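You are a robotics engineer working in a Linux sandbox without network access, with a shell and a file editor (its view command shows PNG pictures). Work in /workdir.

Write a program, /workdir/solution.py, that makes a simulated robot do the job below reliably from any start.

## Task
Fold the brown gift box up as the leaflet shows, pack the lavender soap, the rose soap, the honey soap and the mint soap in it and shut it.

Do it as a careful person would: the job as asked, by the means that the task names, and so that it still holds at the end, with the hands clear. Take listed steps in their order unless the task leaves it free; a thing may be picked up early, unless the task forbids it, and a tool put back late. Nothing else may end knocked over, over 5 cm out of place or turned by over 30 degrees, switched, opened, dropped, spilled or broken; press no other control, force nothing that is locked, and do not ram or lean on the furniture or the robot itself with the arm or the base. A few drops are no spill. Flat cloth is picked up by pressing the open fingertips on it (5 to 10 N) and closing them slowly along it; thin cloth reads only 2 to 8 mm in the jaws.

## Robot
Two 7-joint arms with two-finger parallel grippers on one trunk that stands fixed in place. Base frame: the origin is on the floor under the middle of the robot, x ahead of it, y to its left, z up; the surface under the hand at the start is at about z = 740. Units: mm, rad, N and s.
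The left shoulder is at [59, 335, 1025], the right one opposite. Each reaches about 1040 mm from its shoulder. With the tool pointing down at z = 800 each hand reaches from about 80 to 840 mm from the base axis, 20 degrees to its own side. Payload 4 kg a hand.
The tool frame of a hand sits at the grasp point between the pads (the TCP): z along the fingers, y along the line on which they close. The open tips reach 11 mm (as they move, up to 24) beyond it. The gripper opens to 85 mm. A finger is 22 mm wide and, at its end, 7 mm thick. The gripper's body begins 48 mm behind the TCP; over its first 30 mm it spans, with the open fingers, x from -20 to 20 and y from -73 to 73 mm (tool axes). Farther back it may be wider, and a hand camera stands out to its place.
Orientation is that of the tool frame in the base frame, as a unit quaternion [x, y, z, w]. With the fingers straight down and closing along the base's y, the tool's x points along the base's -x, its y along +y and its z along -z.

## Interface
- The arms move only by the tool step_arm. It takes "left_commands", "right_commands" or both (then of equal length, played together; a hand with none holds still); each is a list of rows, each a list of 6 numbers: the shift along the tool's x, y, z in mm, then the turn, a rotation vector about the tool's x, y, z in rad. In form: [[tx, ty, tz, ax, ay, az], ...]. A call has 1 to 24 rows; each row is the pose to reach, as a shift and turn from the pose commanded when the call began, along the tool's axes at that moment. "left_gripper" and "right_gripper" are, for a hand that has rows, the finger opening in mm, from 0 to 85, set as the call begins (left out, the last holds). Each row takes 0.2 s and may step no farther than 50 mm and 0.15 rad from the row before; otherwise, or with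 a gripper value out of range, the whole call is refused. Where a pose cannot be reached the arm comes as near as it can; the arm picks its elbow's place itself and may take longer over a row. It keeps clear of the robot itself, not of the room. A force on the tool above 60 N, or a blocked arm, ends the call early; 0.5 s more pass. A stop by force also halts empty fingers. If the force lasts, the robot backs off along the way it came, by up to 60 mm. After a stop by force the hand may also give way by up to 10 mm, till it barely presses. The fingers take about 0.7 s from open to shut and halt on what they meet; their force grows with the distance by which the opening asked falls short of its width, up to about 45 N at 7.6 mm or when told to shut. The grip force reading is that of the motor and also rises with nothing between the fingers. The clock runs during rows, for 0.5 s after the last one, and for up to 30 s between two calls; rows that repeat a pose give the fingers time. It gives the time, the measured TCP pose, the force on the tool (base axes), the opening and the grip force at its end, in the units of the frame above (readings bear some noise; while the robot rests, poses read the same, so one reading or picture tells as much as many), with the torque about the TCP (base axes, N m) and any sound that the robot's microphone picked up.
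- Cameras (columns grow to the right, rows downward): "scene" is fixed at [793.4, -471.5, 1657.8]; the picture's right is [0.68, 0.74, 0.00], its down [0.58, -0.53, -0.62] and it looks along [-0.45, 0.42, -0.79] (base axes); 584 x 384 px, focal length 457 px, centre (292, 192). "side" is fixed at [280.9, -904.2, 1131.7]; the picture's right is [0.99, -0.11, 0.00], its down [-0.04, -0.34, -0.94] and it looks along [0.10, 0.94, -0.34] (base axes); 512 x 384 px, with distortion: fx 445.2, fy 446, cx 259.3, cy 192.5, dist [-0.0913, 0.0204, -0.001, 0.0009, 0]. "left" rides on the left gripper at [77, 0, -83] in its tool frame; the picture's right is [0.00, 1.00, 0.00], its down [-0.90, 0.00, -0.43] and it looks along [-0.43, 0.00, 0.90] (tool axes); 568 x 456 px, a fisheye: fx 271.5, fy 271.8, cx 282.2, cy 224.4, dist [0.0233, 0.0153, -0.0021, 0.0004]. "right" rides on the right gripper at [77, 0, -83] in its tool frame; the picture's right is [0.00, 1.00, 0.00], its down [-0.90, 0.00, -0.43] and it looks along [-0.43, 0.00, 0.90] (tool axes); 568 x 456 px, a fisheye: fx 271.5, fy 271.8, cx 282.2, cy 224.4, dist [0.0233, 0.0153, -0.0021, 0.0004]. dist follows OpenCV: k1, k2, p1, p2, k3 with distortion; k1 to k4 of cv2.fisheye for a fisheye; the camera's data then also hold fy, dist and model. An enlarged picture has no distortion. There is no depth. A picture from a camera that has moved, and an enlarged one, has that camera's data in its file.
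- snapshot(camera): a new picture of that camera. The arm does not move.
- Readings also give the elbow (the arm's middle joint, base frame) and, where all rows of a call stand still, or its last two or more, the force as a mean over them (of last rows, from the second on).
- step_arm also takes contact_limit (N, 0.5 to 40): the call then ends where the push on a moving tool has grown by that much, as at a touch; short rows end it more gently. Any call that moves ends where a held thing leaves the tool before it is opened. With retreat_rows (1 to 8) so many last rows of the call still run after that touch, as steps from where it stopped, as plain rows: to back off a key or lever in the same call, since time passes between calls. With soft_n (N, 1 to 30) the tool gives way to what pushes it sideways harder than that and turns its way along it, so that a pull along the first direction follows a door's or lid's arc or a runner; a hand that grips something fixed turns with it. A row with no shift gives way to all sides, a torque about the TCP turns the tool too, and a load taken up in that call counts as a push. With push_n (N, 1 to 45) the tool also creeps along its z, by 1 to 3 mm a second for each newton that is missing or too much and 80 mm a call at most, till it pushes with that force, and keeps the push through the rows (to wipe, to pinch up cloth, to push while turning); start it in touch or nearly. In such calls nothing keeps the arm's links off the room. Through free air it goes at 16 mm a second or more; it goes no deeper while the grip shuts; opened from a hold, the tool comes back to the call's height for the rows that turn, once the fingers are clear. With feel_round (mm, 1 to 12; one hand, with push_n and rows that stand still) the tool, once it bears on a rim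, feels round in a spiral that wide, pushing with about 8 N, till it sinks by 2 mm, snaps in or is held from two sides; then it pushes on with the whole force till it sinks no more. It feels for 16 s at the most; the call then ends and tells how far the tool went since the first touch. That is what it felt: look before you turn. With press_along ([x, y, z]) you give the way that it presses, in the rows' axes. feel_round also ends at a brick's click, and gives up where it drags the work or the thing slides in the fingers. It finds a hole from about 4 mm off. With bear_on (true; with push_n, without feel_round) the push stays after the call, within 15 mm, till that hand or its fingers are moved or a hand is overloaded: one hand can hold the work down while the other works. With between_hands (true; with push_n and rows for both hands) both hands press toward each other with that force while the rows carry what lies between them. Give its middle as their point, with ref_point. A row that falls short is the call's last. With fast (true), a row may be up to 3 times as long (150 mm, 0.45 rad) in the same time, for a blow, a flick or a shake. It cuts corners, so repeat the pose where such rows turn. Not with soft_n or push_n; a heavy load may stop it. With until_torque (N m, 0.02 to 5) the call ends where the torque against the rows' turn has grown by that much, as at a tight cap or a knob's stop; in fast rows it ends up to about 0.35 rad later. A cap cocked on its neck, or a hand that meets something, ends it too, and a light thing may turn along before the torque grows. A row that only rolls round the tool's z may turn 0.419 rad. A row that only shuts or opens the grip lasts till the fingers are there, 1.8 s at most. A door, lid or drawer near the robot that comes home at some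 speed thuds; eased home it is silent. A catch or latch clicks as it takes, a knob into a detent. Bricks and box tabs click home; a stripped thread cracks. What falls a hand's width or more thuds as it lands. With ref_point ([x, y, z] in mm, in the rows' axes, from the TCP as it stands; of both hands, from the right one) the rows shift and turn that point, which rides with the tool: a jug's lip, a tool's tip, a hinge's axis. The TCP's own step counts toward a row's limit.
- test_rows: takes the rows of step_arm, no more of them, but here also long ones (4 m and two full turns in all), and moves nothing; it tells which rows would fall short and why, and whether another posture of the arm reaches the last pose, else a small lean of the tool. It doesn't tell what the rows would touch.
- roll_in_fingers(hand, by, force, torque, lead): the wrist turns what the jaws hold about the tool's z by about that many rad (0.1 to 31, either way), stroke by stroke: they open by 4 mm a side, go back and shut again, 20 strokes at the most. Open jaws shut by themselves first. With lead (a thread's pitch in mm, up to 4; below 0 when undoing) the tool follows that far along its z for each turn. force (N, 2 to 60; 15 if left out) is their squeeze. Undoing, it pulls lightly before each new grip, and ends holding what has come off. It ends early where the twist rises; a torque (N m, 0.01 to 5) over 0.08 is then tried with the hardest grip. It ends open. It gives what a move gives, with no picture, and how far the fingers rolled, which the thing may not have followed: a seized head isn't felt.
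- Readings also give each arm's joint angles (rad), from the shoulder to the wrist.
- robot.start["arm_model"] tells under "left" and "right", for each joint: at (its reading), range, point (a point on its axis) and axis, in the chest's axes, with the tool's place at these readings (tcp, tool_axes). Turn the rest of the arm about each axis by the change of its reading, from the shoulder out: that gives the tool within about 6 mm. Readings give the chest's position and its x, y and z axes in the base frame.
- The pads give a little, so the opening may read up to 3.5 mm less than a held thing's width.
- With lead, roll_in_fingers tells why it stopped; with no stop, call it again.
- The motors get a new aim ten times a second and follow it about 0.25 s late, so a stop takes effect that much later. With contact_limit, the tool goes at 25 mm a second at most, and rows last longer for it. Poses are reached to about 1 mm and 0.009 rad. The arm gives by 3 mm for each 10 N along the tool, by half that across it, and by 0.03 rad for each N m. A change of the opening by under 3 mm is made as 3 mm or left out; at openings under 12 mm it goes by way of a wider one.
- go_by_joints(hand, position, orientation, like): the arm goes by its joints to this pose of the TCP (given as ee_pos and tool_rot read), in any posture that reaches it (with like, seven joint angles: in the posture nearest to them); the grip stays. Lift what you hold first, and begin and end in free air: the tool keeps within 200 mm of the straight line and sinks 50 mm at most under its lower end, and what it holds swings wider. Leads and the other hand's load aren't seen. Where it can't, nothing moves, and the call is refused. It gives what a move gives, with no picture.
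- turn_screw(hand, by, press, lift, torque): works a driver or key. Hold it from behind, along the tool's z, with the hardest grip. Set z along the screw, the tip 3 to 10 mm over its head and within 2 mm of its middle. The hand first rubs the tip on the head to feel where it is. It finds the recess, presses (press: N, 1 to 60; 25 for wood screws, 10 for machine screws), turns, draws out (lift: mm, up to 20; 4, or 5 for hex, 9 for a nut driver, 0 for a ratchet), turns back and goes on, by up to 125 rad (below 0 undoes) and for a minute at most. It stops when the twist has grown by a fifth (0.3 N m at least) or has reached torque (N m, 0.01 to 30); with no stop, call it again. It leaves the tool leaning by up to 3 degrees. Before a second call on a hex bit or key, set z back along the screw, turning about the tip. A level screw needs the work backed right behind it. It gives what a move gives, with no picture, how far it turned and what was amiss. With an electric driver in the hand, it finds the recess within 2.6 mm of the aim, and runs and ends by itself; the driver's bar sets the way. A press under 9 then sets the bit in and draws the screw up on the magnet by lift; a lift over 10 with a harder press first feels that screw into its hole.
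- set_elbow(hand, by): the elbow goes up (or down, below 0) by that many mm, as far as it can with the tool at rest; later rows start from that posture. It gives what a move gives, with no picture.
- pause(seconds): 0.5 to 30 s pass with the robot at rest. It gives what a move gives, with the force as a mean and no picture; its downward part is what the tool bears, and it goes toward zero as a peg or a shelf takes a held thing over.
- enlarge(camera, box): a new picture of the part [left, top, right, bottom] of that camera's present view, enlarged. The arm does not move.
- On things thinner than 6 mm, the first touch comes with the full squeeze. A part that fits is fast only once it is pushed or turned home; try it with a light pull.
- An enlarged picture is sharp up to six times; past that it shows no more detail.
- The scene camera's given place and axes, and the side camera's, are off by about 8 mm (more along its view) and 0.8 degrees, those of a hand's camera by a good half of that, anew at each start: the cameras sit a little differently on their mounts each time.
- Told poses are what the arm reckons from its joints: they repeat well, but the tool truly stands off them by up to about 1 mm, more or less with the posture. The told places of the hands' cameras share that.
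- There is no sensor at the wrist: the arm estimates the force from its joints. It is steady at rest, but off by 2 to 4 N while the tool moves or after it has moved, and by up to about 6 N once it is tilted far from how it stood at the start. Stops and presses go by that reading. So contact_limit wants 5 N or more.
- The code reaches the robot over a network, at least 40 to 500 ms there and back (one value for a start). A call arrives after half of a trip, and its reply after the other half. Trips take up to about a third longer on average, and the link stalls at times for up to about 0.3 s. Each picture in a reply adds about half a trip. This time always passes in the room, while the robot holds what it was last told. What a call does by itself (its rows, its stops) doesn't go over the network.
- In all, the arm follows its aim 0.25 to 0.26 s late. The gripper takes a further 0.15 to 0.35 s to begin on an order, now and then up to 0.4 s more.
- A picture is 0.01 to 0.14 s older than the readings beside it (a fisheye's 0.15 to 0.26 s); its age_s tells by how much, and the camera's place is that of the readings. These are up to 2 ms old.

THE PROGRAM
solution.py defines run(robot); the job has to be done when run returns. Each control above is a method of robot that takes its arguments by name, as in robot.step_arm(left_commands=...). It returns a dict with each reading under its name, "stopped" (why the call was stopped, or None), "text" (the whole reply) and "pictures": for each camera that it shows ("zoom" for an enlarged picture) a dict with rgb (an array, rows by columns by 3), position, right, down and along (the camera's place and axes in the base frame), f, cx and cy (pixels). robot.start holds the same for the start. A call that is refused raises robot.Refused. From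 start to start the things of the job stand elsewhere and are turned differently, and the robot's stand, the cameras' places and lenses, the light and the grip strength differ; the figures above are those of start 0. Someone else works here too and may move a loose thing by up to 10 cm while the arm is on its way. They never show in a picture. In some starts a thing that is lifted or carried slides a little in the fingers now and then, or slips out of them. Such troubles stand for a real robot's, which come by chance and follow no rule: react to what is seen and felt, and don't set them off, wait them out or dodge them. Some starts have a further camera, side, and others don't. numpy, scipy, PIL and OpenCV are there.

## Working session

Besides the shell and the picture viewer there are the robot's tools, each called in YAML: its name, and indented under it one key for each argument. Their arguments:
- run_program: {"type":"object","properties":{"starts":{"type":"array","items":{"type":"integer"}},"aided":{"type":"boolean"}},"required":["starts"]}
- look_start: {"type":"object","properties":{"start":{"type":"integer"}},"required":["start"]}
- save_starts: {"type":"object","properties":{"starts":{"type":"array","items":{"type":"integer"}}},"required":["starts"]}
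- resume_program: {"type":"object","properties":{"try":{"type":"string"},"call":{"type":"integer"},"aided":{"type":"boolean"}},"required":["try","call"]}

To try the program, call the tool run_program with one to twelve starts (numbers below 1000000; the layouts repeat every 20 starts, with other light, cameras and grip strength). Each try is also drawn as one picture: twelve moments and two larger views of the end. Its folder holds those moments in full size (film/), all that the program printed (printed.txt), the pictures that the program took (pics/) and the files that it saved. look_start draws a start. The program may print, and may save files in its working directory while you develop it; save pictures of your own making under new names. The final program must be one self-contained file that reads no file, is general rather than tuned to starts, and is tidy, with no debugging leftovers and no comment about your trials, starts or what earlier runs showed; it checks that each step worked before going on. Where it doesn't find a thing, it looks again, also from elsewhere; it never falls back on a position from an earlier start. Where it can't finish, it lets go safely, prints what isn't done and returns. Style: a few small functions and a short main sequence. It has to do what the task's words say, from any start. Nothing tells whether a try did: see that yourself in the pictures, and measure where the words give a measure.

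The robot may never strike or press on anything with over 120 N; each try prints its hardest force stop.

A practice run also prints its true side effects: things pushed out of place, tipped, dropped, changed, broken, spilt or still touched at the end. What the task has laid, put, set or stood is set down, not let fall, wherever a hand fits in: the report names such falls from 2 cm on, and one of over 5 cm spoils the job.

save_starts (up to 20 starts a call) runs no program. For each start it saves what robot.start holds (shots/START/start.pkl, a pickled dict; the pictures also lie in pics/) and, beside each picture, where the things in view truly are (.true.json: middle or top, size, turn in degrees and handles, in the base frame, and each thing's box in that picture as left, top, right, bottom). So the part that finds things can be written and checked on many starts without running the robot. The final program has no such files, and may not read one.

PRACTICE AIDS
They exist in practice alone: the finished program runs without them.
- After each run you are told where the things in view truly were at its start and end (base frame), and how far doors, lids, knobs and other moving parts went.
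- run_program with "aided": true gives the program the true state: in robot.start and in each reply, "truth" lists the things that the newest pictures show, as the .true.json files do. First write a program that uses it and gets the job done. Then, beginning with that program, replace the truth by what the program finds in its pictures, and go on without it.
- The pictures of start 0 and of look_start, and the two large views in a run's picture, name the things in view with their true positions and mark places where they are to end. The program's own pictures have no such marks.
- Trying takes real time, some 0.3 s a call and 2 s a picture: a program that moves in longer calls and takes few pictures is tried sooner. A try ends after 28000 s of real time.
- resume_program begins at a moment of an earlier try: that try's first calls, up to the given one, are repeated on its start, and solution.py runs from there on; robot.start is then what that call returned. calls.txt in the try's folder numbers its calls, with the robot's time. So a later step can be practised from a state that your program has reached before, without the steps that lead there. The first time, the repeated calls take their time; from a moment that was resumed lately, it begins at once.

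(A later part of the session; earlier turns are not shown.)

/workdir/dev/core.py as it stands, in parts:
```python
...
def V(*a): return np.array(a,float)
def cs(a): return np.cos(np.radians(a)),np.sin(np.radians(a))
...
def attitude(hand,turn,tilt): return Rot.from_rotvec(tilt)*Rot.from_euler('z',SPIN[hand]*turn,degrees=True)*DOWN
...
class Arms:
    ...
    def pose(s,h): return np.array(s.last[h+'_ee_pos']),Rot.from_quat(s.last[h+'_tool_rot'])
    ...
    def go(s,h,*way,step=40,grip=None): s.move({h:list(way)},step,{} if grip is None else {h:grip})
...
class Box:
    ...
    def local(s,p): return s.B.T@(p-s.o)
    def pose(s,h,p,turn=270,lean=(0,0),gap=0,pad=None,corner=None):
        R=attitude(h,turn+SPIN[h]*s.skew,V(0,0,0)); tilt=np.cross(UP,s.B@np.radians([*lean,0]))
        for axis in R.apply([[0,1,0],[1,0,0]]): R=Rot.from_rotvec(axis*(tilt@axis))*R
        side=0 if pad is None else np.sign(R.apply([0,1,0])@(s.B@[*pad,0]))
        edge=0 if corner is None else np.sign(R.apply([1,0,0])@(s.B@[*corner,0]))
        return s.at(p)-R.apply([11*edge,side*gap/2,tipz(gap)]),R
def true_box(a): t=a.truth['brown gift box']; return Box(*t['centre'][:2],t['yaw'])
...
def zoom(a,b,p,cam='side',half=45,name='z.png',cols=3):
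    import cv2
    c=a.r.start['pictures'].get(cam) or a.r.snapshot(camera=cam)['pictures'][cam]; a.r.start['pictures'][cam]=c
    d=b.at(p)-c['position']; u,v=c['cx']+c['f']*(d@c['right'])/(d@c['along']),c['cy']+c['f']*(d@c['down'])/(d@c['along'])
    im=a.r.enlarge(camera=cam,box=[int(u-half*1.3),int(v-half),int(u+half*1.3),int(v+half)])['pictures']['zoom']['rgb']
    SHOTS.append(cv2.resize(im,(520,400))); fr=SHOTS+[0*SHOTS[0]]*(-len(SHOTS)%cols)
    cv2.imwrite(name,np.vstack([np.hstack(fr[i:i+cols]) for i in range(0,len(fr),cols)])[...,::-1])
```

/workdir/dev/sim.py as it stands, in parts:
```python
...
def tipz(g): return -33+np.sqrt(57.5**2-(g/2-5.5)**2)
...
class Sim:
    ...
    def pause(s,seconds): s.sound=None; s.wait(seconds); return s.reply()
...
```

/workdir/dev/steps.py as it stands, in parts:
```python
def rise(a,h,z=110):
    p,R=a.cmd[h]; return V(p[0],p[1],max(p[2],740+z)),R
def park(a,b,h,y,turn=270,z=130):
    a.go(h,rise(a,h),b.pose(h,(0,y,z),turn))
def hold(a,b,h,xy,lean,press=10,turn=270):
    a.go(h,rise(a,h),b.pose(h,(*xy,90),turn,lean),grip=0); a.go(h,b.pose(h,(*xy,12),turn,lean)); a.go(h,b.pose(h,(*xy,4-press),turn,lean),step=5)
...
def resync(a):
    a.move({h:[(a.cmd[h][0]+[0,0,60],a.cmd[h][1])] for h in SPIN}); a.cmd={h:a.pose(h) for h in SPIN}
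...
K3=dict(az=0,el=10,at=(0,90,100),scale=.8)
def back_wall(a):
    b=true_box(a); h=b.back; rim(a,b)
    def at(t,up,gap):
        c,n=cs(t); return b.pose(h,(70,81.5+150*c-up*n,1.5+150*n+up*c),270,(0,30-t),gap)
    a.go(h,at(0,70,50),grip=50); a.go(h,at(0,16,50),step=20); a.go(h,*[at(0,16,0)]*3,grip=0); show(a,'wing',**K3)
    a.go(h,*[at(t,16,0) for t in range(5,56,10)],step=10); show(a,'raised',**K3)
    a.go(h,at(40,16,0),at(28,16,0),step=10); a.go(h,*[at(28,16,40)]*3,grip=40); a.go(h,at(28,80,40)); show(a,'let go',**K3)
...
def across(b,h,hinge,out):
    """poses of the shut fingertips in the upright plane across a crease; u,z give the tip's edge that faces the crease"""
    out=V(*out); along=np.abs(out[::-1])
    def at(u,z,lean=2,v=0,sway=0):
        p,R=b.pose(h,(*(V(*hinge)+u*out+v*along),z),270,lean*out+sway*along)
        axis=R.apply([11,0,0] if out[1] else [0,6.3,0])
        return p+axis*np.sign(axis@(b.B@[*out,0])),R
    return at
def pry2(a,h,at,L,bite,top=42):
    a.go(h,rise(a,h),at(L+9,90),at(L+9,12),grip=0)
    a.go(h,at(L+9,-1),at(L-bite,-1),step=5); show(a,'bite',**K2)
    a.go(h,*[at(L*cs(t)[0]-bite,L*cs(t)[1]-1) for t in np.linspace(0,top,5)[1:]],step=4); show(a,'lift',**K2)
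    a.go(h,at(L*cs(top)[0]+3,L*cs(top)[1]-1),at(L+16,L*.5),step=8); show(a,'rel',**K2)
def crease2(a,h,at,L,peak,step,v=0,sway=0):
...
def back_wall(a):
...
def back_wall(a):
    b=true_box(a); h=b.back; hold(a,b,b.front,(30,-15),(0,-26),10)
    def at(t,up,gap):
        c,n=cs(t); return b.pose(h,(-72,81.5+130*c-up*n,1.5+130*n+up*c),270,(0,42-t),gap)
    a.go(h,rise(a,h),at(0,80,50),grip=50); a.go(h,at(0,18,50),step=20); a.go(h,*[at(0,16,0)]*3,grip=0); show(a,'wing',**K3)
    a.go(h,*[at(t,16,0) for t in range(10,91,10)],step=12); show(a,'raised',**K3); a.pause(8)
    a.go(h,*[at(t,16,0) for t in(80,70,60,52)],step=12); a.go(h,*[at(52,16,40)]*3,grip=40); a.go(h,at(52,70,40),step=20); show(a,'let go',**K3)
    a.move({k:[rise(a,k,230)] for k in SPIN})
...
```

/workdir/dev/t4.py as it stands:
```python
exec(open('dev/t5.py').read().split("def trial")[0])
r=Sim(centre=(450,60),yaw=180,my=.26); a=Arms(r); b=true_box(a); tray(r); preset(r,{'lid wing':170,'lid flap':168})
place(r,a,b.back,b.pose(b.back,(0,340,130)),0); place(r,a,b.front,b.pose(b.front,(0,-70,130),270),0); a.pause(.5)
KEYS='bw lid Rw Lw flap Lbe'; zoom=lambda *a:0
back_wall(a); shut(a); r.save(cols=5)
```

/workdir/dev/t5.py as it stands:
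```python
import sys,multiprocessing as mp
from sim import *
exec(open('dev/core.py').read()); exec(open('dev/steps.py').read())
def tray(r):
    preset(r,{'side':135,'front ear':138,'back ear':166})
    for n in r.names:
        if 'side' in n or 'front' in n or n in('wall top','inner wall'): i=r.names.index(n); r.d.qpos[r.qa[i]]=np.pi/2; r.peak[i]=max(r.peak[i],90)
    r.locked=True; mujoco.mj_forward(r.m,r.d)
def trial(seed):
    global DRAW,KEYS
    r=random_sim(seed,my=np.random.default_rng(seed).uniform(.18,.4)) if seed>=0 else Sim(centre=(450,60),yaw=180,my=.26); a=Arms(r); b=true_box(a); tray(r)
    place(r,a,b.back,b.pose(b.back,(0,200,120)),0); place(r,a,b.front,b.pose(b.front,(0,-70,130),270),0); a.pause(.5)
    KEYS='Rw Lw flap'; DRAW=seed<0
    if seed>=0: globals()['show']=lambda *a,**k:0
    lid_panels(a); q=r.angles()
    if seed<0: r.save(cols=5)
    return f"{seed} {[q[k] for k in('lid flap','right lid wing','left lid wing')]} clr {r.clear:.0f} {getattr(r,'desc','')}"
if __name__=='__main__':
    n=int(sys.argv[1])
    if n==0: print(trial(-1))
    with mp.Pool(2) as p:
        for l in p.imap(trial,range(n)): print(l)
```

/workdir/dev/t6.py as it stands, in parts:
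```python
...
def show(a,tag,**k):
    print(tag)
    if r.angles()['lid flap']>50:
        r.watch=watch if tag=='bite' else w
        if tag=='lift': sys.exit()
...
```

View /workdir/pics/t.png

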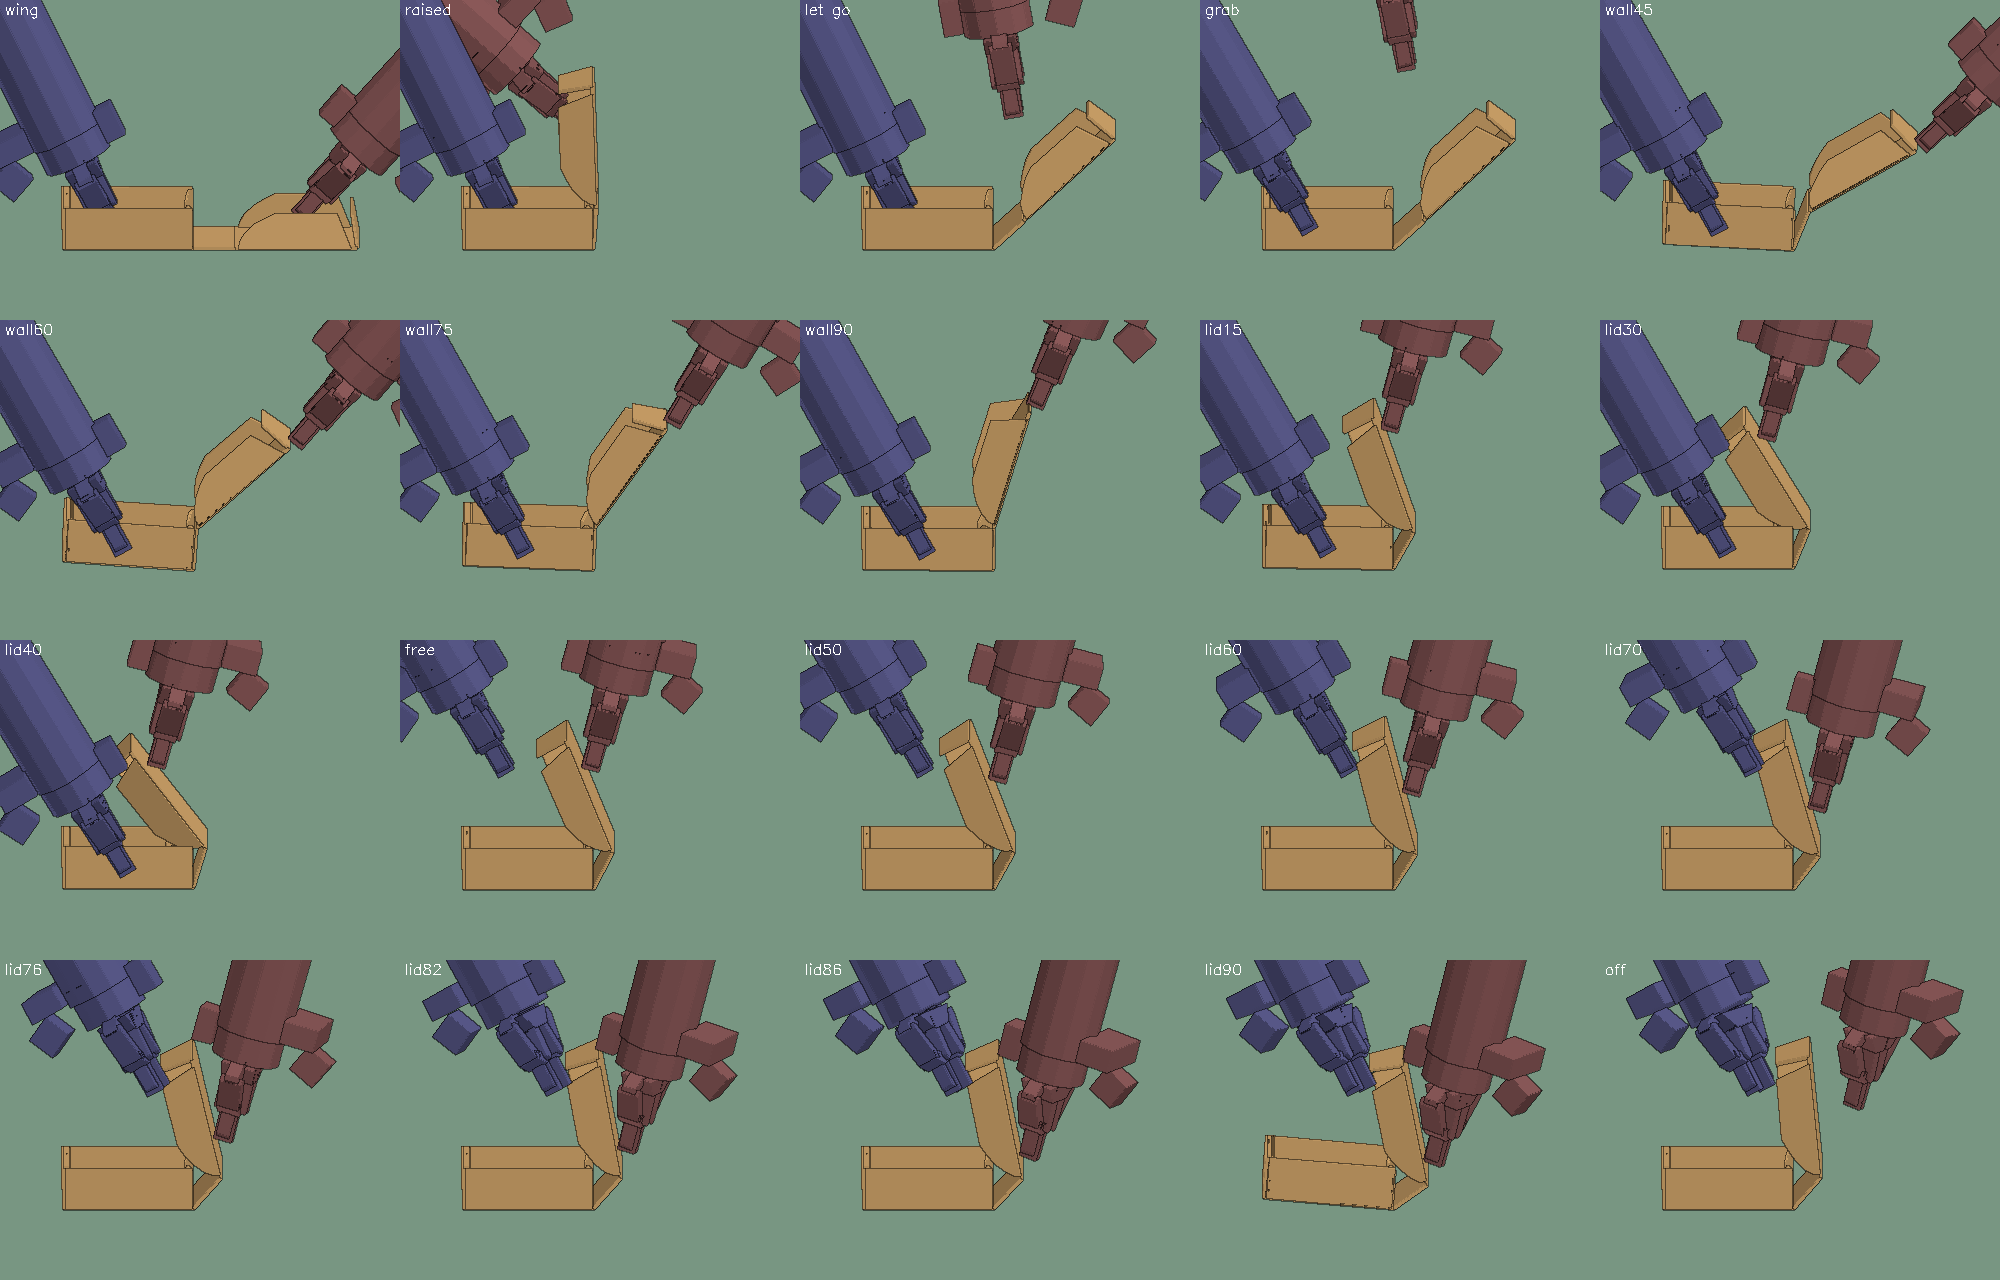

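```bash
cd /workdir; grep -n -A14 "^def ear(" runs/015_start0/solution.py; python - <<'E'
import pickle,numpy as np
s=pickle.load(open('shots/0/start.pkl','rb'))
import pprint; pprint.pprint(s['arm_model'],width=200)
E
```

```text
98:def ear(a,s,e):
99-    b=true_box(a); h=b.back if e>0 else b.front
100-    at=lambda x,y,z,gap: b.pose(h,(s*x,e*y,z),270,(0,e*5),gap,(-s,0))
101-    a.go(h,rise(a,h),at(118,112,90,0),grip=0)
102-    a.go(h,at(118,112,18,0),at(95,112,18,0),step=20)
103-    a.go(h,*[at(60,112,20,70)]*4,grip=70)
104-    a.go(h,at(47,102,20,70),at(44,88,20,70),at(48,62,20,70),step=10); show(a,'swept',el=60)
105-    a.go(h,*[at(70,62,18,9)]*6,grip=9); show(a,'pinch',el=60)
106-    a.go(h,*[at(60,62,20,40)]*3,at(60,62,90,40),grip=40); show(a,'ear',el=60)
107-    a.go(h,at(60,120,100,40))
108-def ears(a):
109-    b=true_box(a)
110-    for s in(-1,1): ear(a,s,1)
111-    park(a,b,b.front,-170); hold(a,b,b.back,(0,25),(0,20),10)
112-    for s in(-1,1): ear(a,s,-1)
{'left': {'at': [-0.20979, 0.41521, -0.66898, 1.43972, 0.2618, 1.37445, 2.67838],
          'axis': [[0.0, 0.0, -1.0], [-0.2083, 0.9781, 0.0], [0.3945, 0.084, 0.915], [0.3917, 0.8854, -0.2502], [0.8756, -0.4423, -0.1941], [0.4515, 0.8923, 0.0039], [0.0026, 0.003, -1.0]],
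          'point': [[60.0, 330.0, -128.4], [58.9, 335.3, 0.0], [140.6, 359.2, 192.5], [221.1, 371.2, 386.6], [401.1, 273.4, 347.7], [493.8, 226.4, 327.2], [494.1, 226.7, 159.7]],
          'range': [[-3.05433, 3.05433], [-2.19911, 2.19911], [-3.05433, 3.05433], [0.03491, 2.53073], [-3.05433, 3.05433], [-2.04204, 2.04204], [-3.05433, 3.05433]],
          'slides': [False, False, False, False, False, False, False],
          'tcp': [494.5, 227.1, 17.7],
          'tool_axes': [[-1.0, 0.0052, -0.0025], [0.0052, 1.0, 0.003], [0.0026, 0.003, -1.0]]},
 'right': {'at': [0.10891, 0.59219, -0.57282, 1.26292, 0.31381, 1.37288, 2.47749],
           'axis': [[0.0, 0.0, 1.0], [-0.1087, 0.9941, 0.0], [-0.5549, -0.0607, -0.8297], [-0.5383, 0.7866, 0.3025], [-0.7726, -0.604, 0.1957], [-0.616, 0.7878, -0.0002], [-0.0008, -0.0004, 1.0]],
           'point': [[60.0, -330.0, -128.4], [60.6, -335.3, 0.0], [178.0, -328.9, 174.6], [291.3, -311.1, 351.0], [448.9, -180.2, 312.2], [530.6, -116.1, 291.5], [530.7, -115.9, 124.0]],
           'range': [[-3.05433, 3.05433], [-2.19911, 2.19911], [-3.05433, 3.05433], [0.03491, 2.53073], [-3.05433, 3.05433], [-2.04204, 2.04204], [-3.05433, 3.05433]],
           'slides': [False, False, False, False, False, False, False],
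           'tcp': [530.8, -115.9, -18.0],
           'tool_axes': [[-1.0, 0.0005, -0.0008], [0.0005, 1.0, 0.0004], [0.0008, 0.0004, -1.0]]}}
```

```bash
cd /workdir; cat >> dev/steps.py <<'E'
def pinch_ear(a,s):
    b=true_box(a); h=b.back
    at=lambda x,y,z,gap: b.pose(h,(s*x,y,z),270,(0,5),gap,(-s,0))
    a.go(h,rise(a,h),at(50,112,90,60),grip=60); a.go(h,at(50,112,20,60),step=20)
    a.go(h,at(47,102,20,60),at(44,88,20,60),at(48,62,20,60),step=10); show(a,'swept',el=60)
    a.go(h,*[at(70,62,18,9)]*6,grip=9); show(a,'pinch',el=60); a.pause(5)
    a.go(h,*[at(60,62,20,40)]*3,at(60,62,90,40),grip=40); show(a,'ear',el=60)
def pack(a):
    for name,xy in(('lavender',(1,1)),('honey',(-1,1)),('rose',(1,-1)),('mint',(-1,-1))):
        b=true_box(a); t=a.truth[name+' soap']; h='left' if t['centre'][1]>0 else 'right'
        turn=(SPIN[h]*t['yaw']-120)%180+120; R=attitude(h,turn,V(0,0,0)); on=lambda z:(V(*t['centre'][:2],740+z+tipz(40)),R)
        a.go(h,rise(a,h,260),on(240),on(40),grip=70); a.go(h,on(9),step=15); a.go(h,*[on(9)]*4,grip=36); print(a.last[h+'_finger_gap'],a.last[h+'_grip_force'])
        at=lambda z: b.pose(h,(28.5*xy[0],3+30*xy[1],z),270,gap=40)
        a.go(h,on(240),at(240),at(30)); a.go(h,at(12.5),step=6); show(a,name); a.go(h,*[at(12.5)]*3,grip=47); a.go(h,at(60),at(240),on(240),step=30)
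        print(b.local(V(*a.truth[name+' soap']['centre'])))
def shut(a):
    b=true_box(a); h,k=b.back,b.front; at=across(b,h,(0,81.5),(0,1))
    wall=grab(a,b,k,-15,-32,30); a.go(k,wall(27,0)); show(a,'grab',**K3)
    back=lambda t,l,r=165: at(r*cs(t)[0]+1.5*cs(t)[1],1.5+r*cs(t)[1],l)
    a.go(h,rise(a,h,230),at(230,230,30),at(230,90,45),back(28,48),grip=0)
    for p in((45,48),(60,40),(75,30),(90,20)): a.go(h,back(*p),step=12); show(a,f'wall{p[0]}',**K3)
    def arc(t,lean=15): r=114+t*.2; c,n=cs(90+t); return at(r*c+1.5*n,52.5+r*n-1.5*c,lean)
    for t in(15,27): a.go(h,arc(t),step=10); show(a,f'lid{t}',**K3)
    p,R=a.cmd[k]; a.go(k,*[(p,R)]*3,grip=30); a.go(k,(p-R.apply([0,0,150]),R),b.pose(k,(76,-200,160)),step=20); show(a,'free',**K3)
    for t in(40,50,60,70,76,82,86,90): a.go(h,arc(t),step=8); show(a,f'lid{t}',**K3)
    a.pause(8); zoom(a,b,(0,0,40),'scene',45)
    a.go(h,arc(85),arc(75),arc(50),step=8); a.pause(1); show(a,'off',**K3); zoom(a,b,(0,0,40),'scene',45)
def grab(a,b,h,y,sway,z=26):
    at=lambda up,gap: b.pose(h,(76.5,y+(up-z)*np.tan(np.radians(sway)),up),270,(0,sway),gap)
    a.go(h,rise(a,h),at(90,30),grip=30); a.go(h,at(z+2,30),step=20); a.go(h,*[at(z,0)]*3,grip=0)
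    return at
E
sed -i 's/270,(0,42-t),gap)/270,(0,46-t),gap)/; s/hold(a,b,b.front,(30,-15),(0,-26),10)/hold(a,b,b.front,(40,-15),(10,-26),10)/' dev/steps.py
sed -i 's/my=.26); a=Arms(r); b=true_box(a); tray(r); preset/my=.26,soaps=[(450+x,60+y,90) for x in(-28,28) for y in(-33,27)]); a=Arms(r); b=true_box(a); tray(r); preset/; s/back_wall(a); shut(a)/preset(r,{"back wall":100}); shut(a)/' dev/t4.py; sed -i 's/(0,340,130)/(0,340,230)/' dev/t4.py; python dev/t4.py | cut -c1-260
```

```text
6s grab Lbe=98 bw=42 lid=-1 Rw=101 Lw=101 flap=100 | 451.0 56.0 -179.5  F [ 0. -4. 11.] [ 0. -0.  0.] touch {'left:pad>right side': 22} clear 99 
10s wall45 Lbe=98 bw=48 lid=0 Rw=101 Lw=101 flap=100 | 451.0 55.0 -179.4  F [ 0. -3.  8.] [-0.  0. -0.] touch {'left:pad>right side': 22} clear 99 
11s wall60 Lbe=98 bw=60 lid=2 Rw=101 Lw=101 flap=100 | 451.0 55.0 -179.4  F [ 0. -3.  8.] [ 0.  0. -0.] touch {'left:pad>right side': 22, 'right:link>lid': 0, 'right:pad>lid': 0} clear 99 
13s wall75 Lbe=98 bw=74 lid=4 Rw=101 Lw=101 flap=100 | 451.0 55.0 -179.4  F [ 0. -2.  7.] [ 0.  0. -0.] touch {'left:pad>right side': 22, 'right:pad>lid': 1} clear 99 
14s wall90 Lbe=98 bw=88 lid=5 Rw=101 Lw=101 flap=100 | 451.0 55.0 -179.4  F [ 0. -2.  7.] [ 0.  1. -0.] touch {'left:pad>right side': 22, 'right:pad>lid': 1} clear 99 
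16s lid15 Lbe=100 bw=90 lid=16 Rw=101 Lw=101 flap=100 | 451.0 55.0 -179.2  F [-0. -2.  6.] [-0.  2. -0.] touch {'left:pad>right side': 22, 'right:pad>lid': 2} clear 89 
17s lid27 Lbe=100 bw=90 lid=28 Rw=101 Lw=101 flap=100 | 451.0 55.0 -179.2  F [-0. -2.  6.] [0. 2. 0.] touch {'left:pad>right side': 22, 'right:pad>lid': 2} clear 70 
21s free Lbe=99 bw=90 lid=27 Rw=101 Lw=101 flap=100 | 451.0 58.0 -179.4  F [ 0.  0. -0.] [0. 1. 1.] touch {'left:pad>right side': 14, 'right:pad>lid': 1} clear 69 
23s lid40 Lbe=99 bw=90 lid=37 Rw=101 Lw=101 flap=100 | 451.0 64.0 -179.8  F [0. 0. 0.] [-0.  1.  1.] touch {'right:pad>lid': 2} clear 99 
24s lid50 Lbe=99 bw=90 lid=47 Rw=101 Lw=101 flap=100 | 452.0 66.0 -179.9  F [ 0.  0. -0.] [-0.  1.  1.] touch {'right:pad>lid': 1} clear 99 
25s lid60 Lbe=99 bw=90 lid=57 Rw=101 Lw=101 flap=100 | 452.0 68.0 180.0  F [ 0.  0. -0.] [-0.  1.  1.] touch {'right:pad>lid': 1} clear 95 
26s lid70 Lbe=99 bw=90 lid=68 Rw=101 Lw=101 flap=100 | 452.0 69.0 179.9  F [ 0.  0. -0.] [-0.  0.  1.] touch {'right:pad>lid': 1} clear 89 
27s lid76 Lbe=99 bw=90 lid=74 Rw=101 Lw=101 flap=100 | 453.0 69.0 179.7  F [ 0.  0. -0.] [-0.  0.  1.] touch {'right:pad>lid': 2} clear 88 
28s lid82 Lbe=99 bw=90 lid=82 Rw=101 Lw=101 flap=100 | 453.0 70.0 179.7  F [ 0.  0. -0.] [-0.  0.  1.] touch {'right:pad>lid': 2} clear 88 
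29s lid86 Lbe=98 bw=90 lid=87 Rw=101 Lw=101 flap=99 | 454.0 70.0 179.7  F [ 0.  0. -0.] [-0.  0.  1.] touch {'right:pad>lid': 2} clear 89 
30s lid90 Lbe=97 bw=90 lid=92 Rw=102 Lw=102 flap=99 | 456.0 70.0 179.7  F [ 0.  0. -0.] [-1.  1.  3.] touch {'right:pad>lid': 3} clear 91 
42s off Lbe=91 bw=85 lid=54 Rw=101 Lw=101 flap=100 | 464.0 70.0 179.4  F [ 0.  0. -0.] [-0.  0.  0.] touch {'right:pad>lid': 4} clear 88 
```

```bash
cd /workdir; cat > dev/r1.py <<'E'
def run(robot):
    global KEYS
    a=Arms(robot); resync(a); b=true_box(a); h=b.back
    KEYS='Rw Lw flap Rbe Lbe bw lid'
    hold(a,b,b.front,(-25,190),(0,-26),12); b=true_box(a); at=across(b,h,(72,205),(1,0))
    a.go(h,at(60,110,2,90)); pry2(a,h,at,43.5,16); b=true_box(a); crease2(a,h,across(b,h,(72,205),(1,0)),43.5,170,6,35,5)
    park(a,b,h,300); hold(a,b,b.front,(0,-15),(0,-26),10)
    for s in(1,-1): pinch_ear(a,s)
    park(a,b,h,260)
    back_wall(a); pack(a); shut(a)
E
cat dev/core.py dev/steps.py dev/r1.py > solution.py
```

```text
(no output)
```

resume_program:
  try: "029_start0"
  call: 154
  aided: true

```text
start 0: the program ran to its end; ended at 571 s after 100 calls; force stops 0; side effects: gift box lid is still touched; picture: runs/030_start0/film.png
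truly, at the start (base frame, mm): brown gift box middle [520.0, 71.0, 741.0], turned 173.0 degrees; lavender soap middle [348.0, 447.0, 749.0], turned -146.0 degrees; brown gift box inside top [520.0, 69.0, 743.0], turned 173.0 degrees; rose soap middle [494.0, 432.0, 749.0], turned -138.0 degrees; honey soap middle [382.0, -273.0, 749.0], turned -62.0 degrees; mint soap middle [422.0, -401.0, 749.0], turned 173.0 degrees; brown gift box lid middle [496.0, -137.0, 741.0], turned to 0.0 degrees (shut 90.0, open 0.0); brown gift box left lid wing middle [586.0, -151.0, 741.0], turned to 0.0 degrees (shut 90.0, open 0.0); brown gift box back wall middle [507.0, -35.0, 741.0], turned to -0.0 degrees (shut 90.0, open 0.0); brown gift box left back ear middle [609.0, -47.0, 741.0], turned to 0.0 degrees (shut 90.0, open 0.0); brown gift box lid flap middle [484.0, -233.0, 741.0], turned to 0.0 degrees (shut 90.0, open 0.0); brown gift box right lid wing middle [404.0, -129.0, 741.0], turned to 0.0 degrees (shut 90.0, open 0.0); brown gift box inner wall middle [539.0, 235.0, 741.0], turned to 0.0 degrees (shut 90.0, open 0.0); brown gift box wall top middle [535.0, 206.0, 741.0], turned to -0.0 degrees (shut 90.0, open 0.0); brown gift box right back ear middle [406.0, -23.0, 741.0], turned to 0.0 degrees (shut 90.0, open 0.0); brown gift box front wall middle [532.0, 178.0, 741.0], turned to -0.0 degrees (shut 90.0, open 0.0)
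truly, at the end (base frame, mm): brown gift box middle [449.0, 126.0, 741.0], turned -168.0 degrees; lavender soap middle [303.0, 387.0, 749.0], turned -145.0 degrees; brown gift box inside top [449.0, 125.0, 743.0], turned -168.0 degrees; rose soap middle [414.0, 143.0, 752.0], turned -78.0 degrees; honey soap middle [481.0, 98.0, 752.0], turned -79.0 degrees; mint soap middle [469.0, 157.0, 752.0], turned 102.0 degrees; brown gift box lid middle [455.0, 94.0, 842.0], turned to 58.5 degrees (shut 90.0, open 0.0); brown gift box lid flap middle [442.0, 161.0, 875.0], turned to 99.5 degrees (shut 90.0, open 0.0); brown gift box right lid wing middle [385.0, 95.0, 830.0], turned to 99.7 degrees (shut 90.0, open 0.0); brown gift box left lid wing middle [523.0, 124.0, 830.0], turned to 88.1 degrees (shut 90.0, open 0.0); brown gift box wall top middle [433.0, 203.0, 793.0], turned to 87.6 degrees (shut 90.0, open 0.0); brown gift box back wall middle [466.0, 42.0, 767.0], turned to 80.0 degrees (shut 90.0, open 0.0); brown gift box right back ear middle [417.0, 40.0, 767.0], turned to 90.2 degrees (shut 90.0, open 0.0); brown gift box right side middle [374.0, 111.0, 767.0], turned to 90.0 degrees (shut 90.0, open 0.0); brown gift box left back ear middle [511.0, 60.0, 767.0], turned to 91.4 degrees (shut 90.0, open 0.0); brown gift box left side middle [524.0, 142.0, 767.0], turned to 89.9 degrees (shut 90.0, open 0.0)
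truly, parts that move: brown gift box lid turns from 90 (shut) to 0 (open) degrees: 0 at the start, -0.6 to 91.9 on the way, 58.5 at the end; brown gift box left lid wing turns from 90 (shut) to 0 (open) degrees: 0 at the start, 0 to 171.7 on the way, 88.1 at the end; brown gift box back wall turns from 90 (shut) to 0 (open) degrees: -0 at the start, -0 to 90.8 on the way, 80 at the end; brown gift box left back ear turns from 90 (shut) to 0 (open) degrees: 0 at the start, 0 to 166.1 on the way, 91.4 at the end; brown gift box lid flap turns from 90 (shut) to 0 (open) degrees: 0 at the start, 0 to 167.7 on the way, 99.5 at the end; brown gift box right lid wing turns from 90 (shut) to 0 (open) degrees: 0 at the start, 0 to 167.7 on the way, 99.7 at the end; brown gift box inner wall turns from 90 (shut) to 0 (open) degrees: 0 at the start, 0 to 101.3 on the way, 91.6 at the end; brown gift box wall top turns from 90 (shut) to 0 (open) degrees: -0 at the start, -0 to 87.7 on the way, 87.6 at the end
d=-1? Rw=100? Lw=88 flap=100? | 451.0 111.0 -168.0  F [0. 0. 4.] [-2. -2. -0.] 
[  87.4 -300.7    9. ]
40.0 17.6
469s honey Rbe=100 Lbe=99 bw=34 lid=-1 Rw=100? Lw=88? flap=100? | 451.0 111.0 -168.0  F [ 2. -1.  2.] [-2. -2. -1.] 
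[-25.9  32.1  12. ]
40.0 17.4
488s rose Rbe=100 Lbe=99 bw=34 lid=-1? Rw=100 Lw=88? flap=100? | 451.0 111.0 -168.0  F [-1. -1.  3.] [-4. -2. -1.] 
[ 28.3 -25.4  12. ]
40.0 17.5
510s mint Rbe=100 Lbe=99 bw=34 lid=-1? Rw=100? Lw=88 flap=100? | 451.0 111.0 -168.0  F [ 0. -2.  0.] [-2. -2. -0.] 
[-26.4 -28.1  12. ]
526s grab Rbe=100 Lbe=99 bw=33 lid=-1? Rw=100 Lw=88? flap=100? | 452.0 112.0 -168.0  F [ 2. -3. 10.] [-0. -3. -0.] 
534s wall45 Rbe=100 Lbe=99? bw=33? lid=0 Rw=100 Lw=88 flap=100 | 452.0 110.0 -168.0  F [ 0. -3.  9.] [-2. -1. -2.] 
535s wall60 Rbe=100 Lbe=99? bw=33? lid=3 Rw=100 Lw=88 flap=100 | 452.0 110.0 -168.0  F [ 1. -2.  9.] [-1.  0. -1.] 
537s wall75 Rbe=100 Lbe=99? bw=33? lid=5 Rw=100 Lw=88 flap=100 | 453.0 110.0 -168.0  F [-0. -0.  9.] [-1.  1. -0.] 
539s wall90 Rbe=100 Lbe=99? bw=86 lid=7 Rw=100 Lw=88 flap=100 | 453.0 110.0 -168.0  F [1. 0. 7.] [-1. -1. -1.] 
541s lid15 Rbe=100 Lbe=99? bw=91 lid=15 Rw=100 Lw=88 flap=100 | 453.0 111.0 -168.0  F [ 1. -0. 10.] [-1. -0. -2.] 
542s lid27 Rbe=100 Lbe=99? bw=91 lid=27 Rw=100 Lw=88 flap=100 | 453.0 111.0 -168.0  F [ 1. -1. 10.] [ 1.  0. -1.] 
548s free Rbe=100 Lbe=99 bw=91 lid=26 Rw=100 Lw=88 flap=100 | 452.0 113.0 -168.0  F [-1. -1.  3.] [ 1. -1. -2.] 
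549s lid40 Rbe=100 Lbe=99 bw=91 lid=36 Rw=100 Lw=88 flap=100 | 450.0 122.0 -168.0  F [-1. -1.  3.] [-1. -1. -0.] 
550s lid50 Rbe=100 Lbe=99 bw=91 lid=46 Rw=100 Lw=88 flap=100 | 450.0 124.0 -168.0  F [-1. -1.  3.] [-2. -1. -2.] 
552s lid60 Rbe=100 Lbe=99? bw=91 lid=56 Rw=100 Lw=88 flap=100 | 449.0 126.0 -168.0  F [-1. -1.  3.] [ 0. -3. -1.] 
553s lid70 Rbe=100? Lbe=99? bw=91? lid=67 Rw=100 Lw=88 flap=100 | 449.0 126.0 -168.0  F [-1. -1.  3.] [-1. -1.  0.] 
554s lid76 Rbe=100? Lbe=99? bw=91? lid=74 Rw=100 Lw=88 flap=100 | 449.0 126.0 -168.0  F [-1. -1.  3.] [-2.  0. -2.] 
555s lid82 Rbe=100? Lbe=99? bw=91? lid=82 Rw=100 Lw=88 flap=100 | 449.0 126.0 -168.0  F [-1. -1.  3.] [-0. -1.  1.] 
556s lid86 Rbe=100? Lbe=99? bw=91? lid=88 Rw=100 Lw=88 flap=100 | 449.0 126.0 -168.0  F [-1. -1.  3.] [ 0. -1.  1.] 
557s lid90 Rbe=100? Lbe=99? bw=91? lid=92 Rw=100 Lw=88 flap=100 | 449.0 126.0 -168.0  F [-1. -1.  3.] [-1.  1.  4.] 
571s off Rbe=90 Lbe=91 bw=80 lid=58 Rw=100 Lw=88 flap=100 | 449.0 126.0 -168.0  F [-1. -1.  3.] [-1. -2. -2.]
```

```bash
cd /workdir; cut -c1-190 runs/030_start0/printed.txt | head -30; grep -n "" runs/030_start0/calls.txt | tail -50 | cut -d: -f2 | tr '\n' ';'
```

```text
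334s bite Rbe=74 Lbe=73 bw=-0 lid=0 Rw=11 Lw=102 flap=100 | 464.0 108.0 -170.0  F [-6. -4. 21.] [18.  0.  7.] 
336s lift Rbe=74 Lbe=73 bw=-0 lid=0 Rw=56 Lw=102 flap=100 | 465.0 108.0 -170.0  F [-7. -3. 22.] [ 5.  0. -2.] 
338s rel Rbe=74 Lbe=73 bw=-0 lid=0 Rw=25 Lw=102 flap=100 | 464.0 108.0 -170.0  F [-6. -3. 22.] [-2. -1. -3.] 
345s over Rbe=74 Lbe=73 bw=-0 lid=0 Rw=167 Lw=102 flap=100 | 464.0 108.0 -170.0  F [-6. -3. 22.] [ 1. -1.  5.] 
357s done Rbe=74 Lbe=73 bw=-0 lid=0 Rw=100 Lw=102 flap=100 | 464.0 108.0 -170.0  F [-5. -3. 22.] [-2. -1. -1.] 
370s swept Rbe=135 Lbe=73 bw=0 lid=0? Rw=100 Lw=102? flap=100? | 461.0 107.0 -171.0  F [ 4. -3. 28.] [-2. -1. -1.] 
372s pinch Rbe=169 Lbe=73 bw=0 lid=0? Rw=100 Lw=102? flap=100? | 461.0 107.0 -171.0  F [ 4. -3. 29.] [-2. -1. -1.] 
380s ear Rbe=100 Lbe=73 bw=0 lid=0? Rw=100 Lw=102? flap=100? | 461.0 107.0 -171.0  F [ 3. -3. 28.] [-1. -2. -0.] 
388s swept Rbe=100 Lbe=134 bw=0 lid=0? Rw=100? Lw=102 flap=100? | 461.0 107.0 -171.0  F [ 3. -3. 28.] [-1. -0. -3.] 
390s pinch Rbe=100 Lbe=166 bw=0 lid=0? Rw=100? Lw=102 flap=100? | 461.0 107.0 -171.0  F [ 3. -3. 28.] [-0.  0. -2.] 
398s ear Rbe=100 Lbe=101 bw=0 lid=0? Rw=100? Lw=102 flap=100? | 461.0 107.0 -171.0  F [ 3. -3. 28.] [-0. -2. -3.] 
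410s wing Rbe=100 Lbe=99? bw=0? lid=-0 Rw=100? Lw=87 flap=100 | 460.0 108.0 -170.0 tilt 3 F [-1. -0. 41.] [-2. -0. -2.] 
   NOTE ['right hand out of reach, approached as far as the arm can: row 1 (row 1: joint 6 at its end (1 is at the shoulder); short by 5.0 mm and 0.035 rad)'] None
416s raised Rbe=100 Lbe=99? bw=0? lid=2 Rw=100? Lw=88 flap=100 | 461.0 110.0 -169.0  F [-5. -0. 39.] [-3.  0.  2.] 
430s let go Rbe=100 Lbe=99 bw=34 lid=-0? Rw=100? Lw=88 flap=100? | 460.0 110.0 -169.0  F [-5. -1. 38.] [-1. -1. -1.] 
36.4 0.0
447s lavender Rbe=100 Lbe=99 bw=34 lid=-1? Rw=100? Lw=88 flap=100? | 451.0 111.0 -168.0  F [0. 0. 4.] [-2. -2. -0.] 
[  87.4 -300.7    9. ]
40.0 17.6
469s honey Rbe=100 Lbe=99 bw=34 lid=-1 Rw=100? Lw=88? flap=100? | 451.0 111.0 -168.0  F [ 2. -1.  2.] [-2. -2. -1.] 
[-25.9  32.1  12. ]
40.0 17.4
488s rose Rbe=100 Lbe=99 bw=34 lid=-1? Rw=100 Lw=88? flap=100? | 451.0 111.0 -168.0  F [-1. -1.  3.] [-4. -2. -1.] 
[ 28.3 -25.4  12. ]
40.0 17.5
510s mint Rbe=100 Lbe=99 bw=34 lid=-1? Rw=100? Lw=88 flap=100? | 451.0 111.0 -168.0  F [ 0. -2.  0.] [-2. -2. -0.] 
[-26.4 -28.1  12. ]
526s grab Rbe=100 Lbe=99 bw=33 lid=-1? Rw=100 Lw=88? flap=100? | 452.0 112.0 -168.0  F [ 2. -3. 10.] [-0. -3. -0.] 
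534s wall45 Rbe=100 Lbe=99? bw=33? lid=0 Rw=100 Lw=88 flap=100 | 452.0 110.0 -168.0  F [ 0. -3.  9.] [-2. -1. -2.] 
535s wall60 Rbe=100 Lbe=99? bw=33? lid=3 Rw=100 Lw=88 flap=100 | 452.0 110.0 -168.0  F [ 1. -2.  9.] [-1.  0. -1.] 
205 457.9 s step_arm;206 460.0 s step_arm;207 462.5 s step_arm;208 467.7 s step_arm;209 469.0 s step_arm;210 470.8 s step_arm;211 475.6 s step_arm;212 478.8 s step_arm;213 480.2 s step_arm;214 482.1 s step_arm;215 486.9 s step_arm;216 488.1 s step_arm;217 489.7 s step_arm;218 494.3 s step_arm;219 497.9 s step_arm;220 499.2 s step_arm;221 501.2 s step_arm;222 507.4 s step_arm;223 508.4 s step_arm;224 509.8 s step_arm;225 511.5 s step_arm;226 516.9 s step_arm;227 518.1 s step_arm;228 521.9 s step_arm;229 524.1 s step_arm;230 525.4 s step_arm;231 526.2 s step_arm;232 532.4 s step_arm;233 534.0 s step_arm;234 535.4 s step_arm;235 537.0 s step_arm;236 538.6 s step_arm;237 540.8 s step_arm;238 542.0 s step_arm;239 544.3 s step_arm;240 547.7 s step_arm;241 549.1 s step_arm;242 550.3 s step_arm;243 551.5 s step_arm;244 552.8 s step_arm;245 554.0 s step_arm;246 555.0 s step_arm;247 556.0 s step_arm;248 557.1 s step_arm;249 565.7 s pause;250 565.9 s snapshot;251 566.1 s enlarge;252 569.2 s step_arm;253 570.9 s pause;254 571.0 s enlarge;
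```

View /workdir/runs/030_start0/z.png

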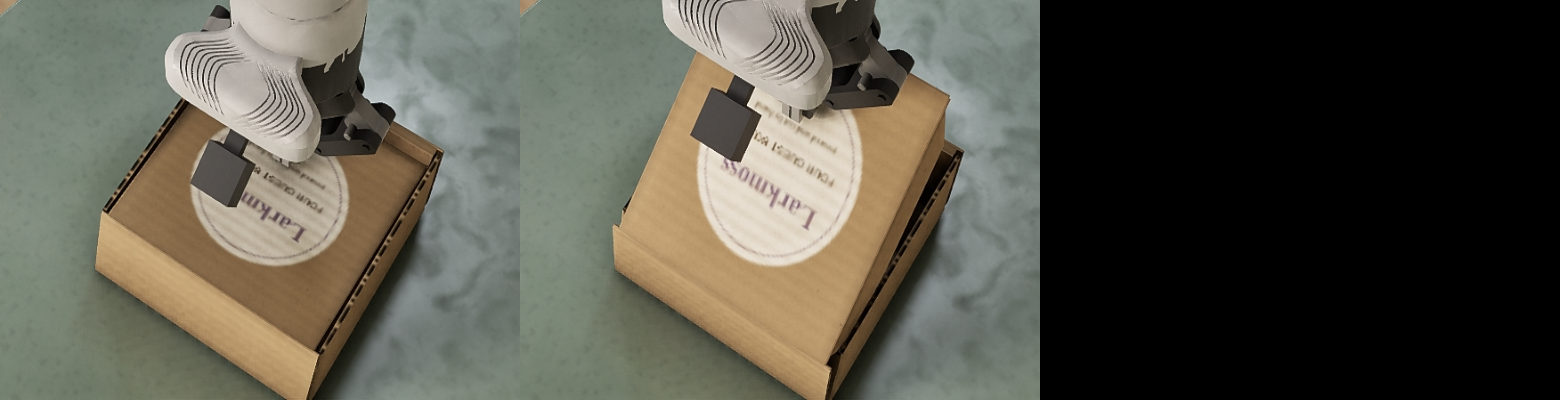

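```bash
cd /workdir
python - <<'E'
import json,glob
for f in sorted(glob.glob('shots/0/pics/*.true.json'))[:4]:
    t=json.load(open(f)); print(f, type(t), len(t))
t=json.load(open('shots/0/pics/000_scene.true.json'))
for x in (t if isinstance(t,list) else t.get('things',t)):
    if 'box' in x['name']: print({k:v for k,v in x.items() if k not in('box','pixels')})
E
```

```text
shots/0/pics/000_left.true.json <class 'dict'> 2
shots/0/pics/000_right.true.json <class 'dict'> 2
shots/0/pics/000_scene.true.json <class 'dict'> 2
shots/0/pics/000_side.true.json <class 'dict'> 2
{'name': 'brown gift box', 'centre': [520.0, 71.0, 741.0], 'size': [153.0, 163.0, 3.0], 'yaw': 173.0, 'tilt': 0, 'foot_top_z': [740.0, 743.0]}
{'name': 'brown gift box inside', 'top': [520.0, 69.0, 743.0], 'size': [126.0, 126.0], 'yaw': 173.0}
{'name': 'brown gift box lid', 'centre': [496.0, -137.0, 741.0], 'moves': 'turns', 'axis': [-0.99, 0.12, 0.0], 'pivot': [504.0, -61.0, 741.0], 'now': 0.0, 'shut_open': [90.0, 0.0]}
{'name': 'brown gift box left lid wing', 'centre': [586.0, -151.0, 741.0], 'handles': [[600.0, -164.0, 741.0]], 'moves': 'turns', 'axis': [-0.12, -0.99, 0.0], 'pivot': [567.0, -145.0, 741.0], 'now': 0.0, 'shut_open': [90.0, 0.0]}
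{'name': 'brown gift box back wall', 'centre': [507.0, -35.0, 741.0], 'moves': 'turns', 'axis': [-0.99, 0.12, 0.0], 'pivot': [510.0, -10.0, 741.0], 'now': -0.0, 'shut_open': [90.0, 0.0]}
{'name': 'brown gift box left back ear', 'centre': [609.0, -47.0, 741.0], 'handles': [[596.0, -67.0, 741.0]], 'moves': 'turns', 'axis': [-0.99, 0.12, 0.0], 'pivot': [613.0, -18.0, 741.0], 'now': 0.0, 'shut_open': [90.0, 0.0]}
{'name': 'brown gift box lid flap', 'centre': [484.0, -233.0, 741.0], 'handles': [[483.0, -247.0, 741.0]], 'moves': 'turns', 'axis': [-0.99, 0.12, 0.0], 'pivot': [487.0, -213.0, 741.0], 'now': 0.0, 'shut_open': [90.0, 0.0]}
{'name': 'brown gift box right lid wing', 'centre': [404.0, -129.0, 741.0], 'handles': [[388.0, -139.0, 741.0]], 'moves': 'turns', 'axis': [0.12, 0.99, 0.0], 'pivot': [424.0, -128.0, 741.0], 'now': 0.0, 'shut_open': [90.0, 0.0]}
{'name': 'brown gift box inner wall', 'centre': [539.0, 235.0, 741.0], 'handles': [[541.0, 252.0, 741.0]], 'moves': 'turns', 'axis': [0.99, -0.12, 0.0], 'pivot': [536.0, 210.0, 741.0], 'now': 0.0, 'shut_open': [90.0, 0.0]}
{'name': 'brown gift box wall top', 'centre': [535.0, 206.0, 741.0], 'moves': 'turns', 'axis': [0.99, -0.12, 0.0], 'pivot': [535.0, 203.0, 741.0], 'now': -0.0, 'shut_open': [90.0, 0.0]}
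{'name': 'brown gift box right back ear', 'centre': [406.0, -23.0, 741.0], 'handles': [[408.0, -45.0, 741.0]], 'moves': 'turns', 'axis': [-0.99, 0.12, 0.0], 'pivot': [409.0, 5.0, 741.0], 'now': 0.0, 'shut_open': [90.0, 0.0]}
{'name': 'brown gift box front wall', 'centre': [532.0, 178.0, 741.0], 'moves': 'turns', 'axis': [0.99, -0.12, 0.0], 'pivot': [529.0, 152.0, 741.0], 'now': -0.0, 'shut_open': [90.0, 0.0]}
```

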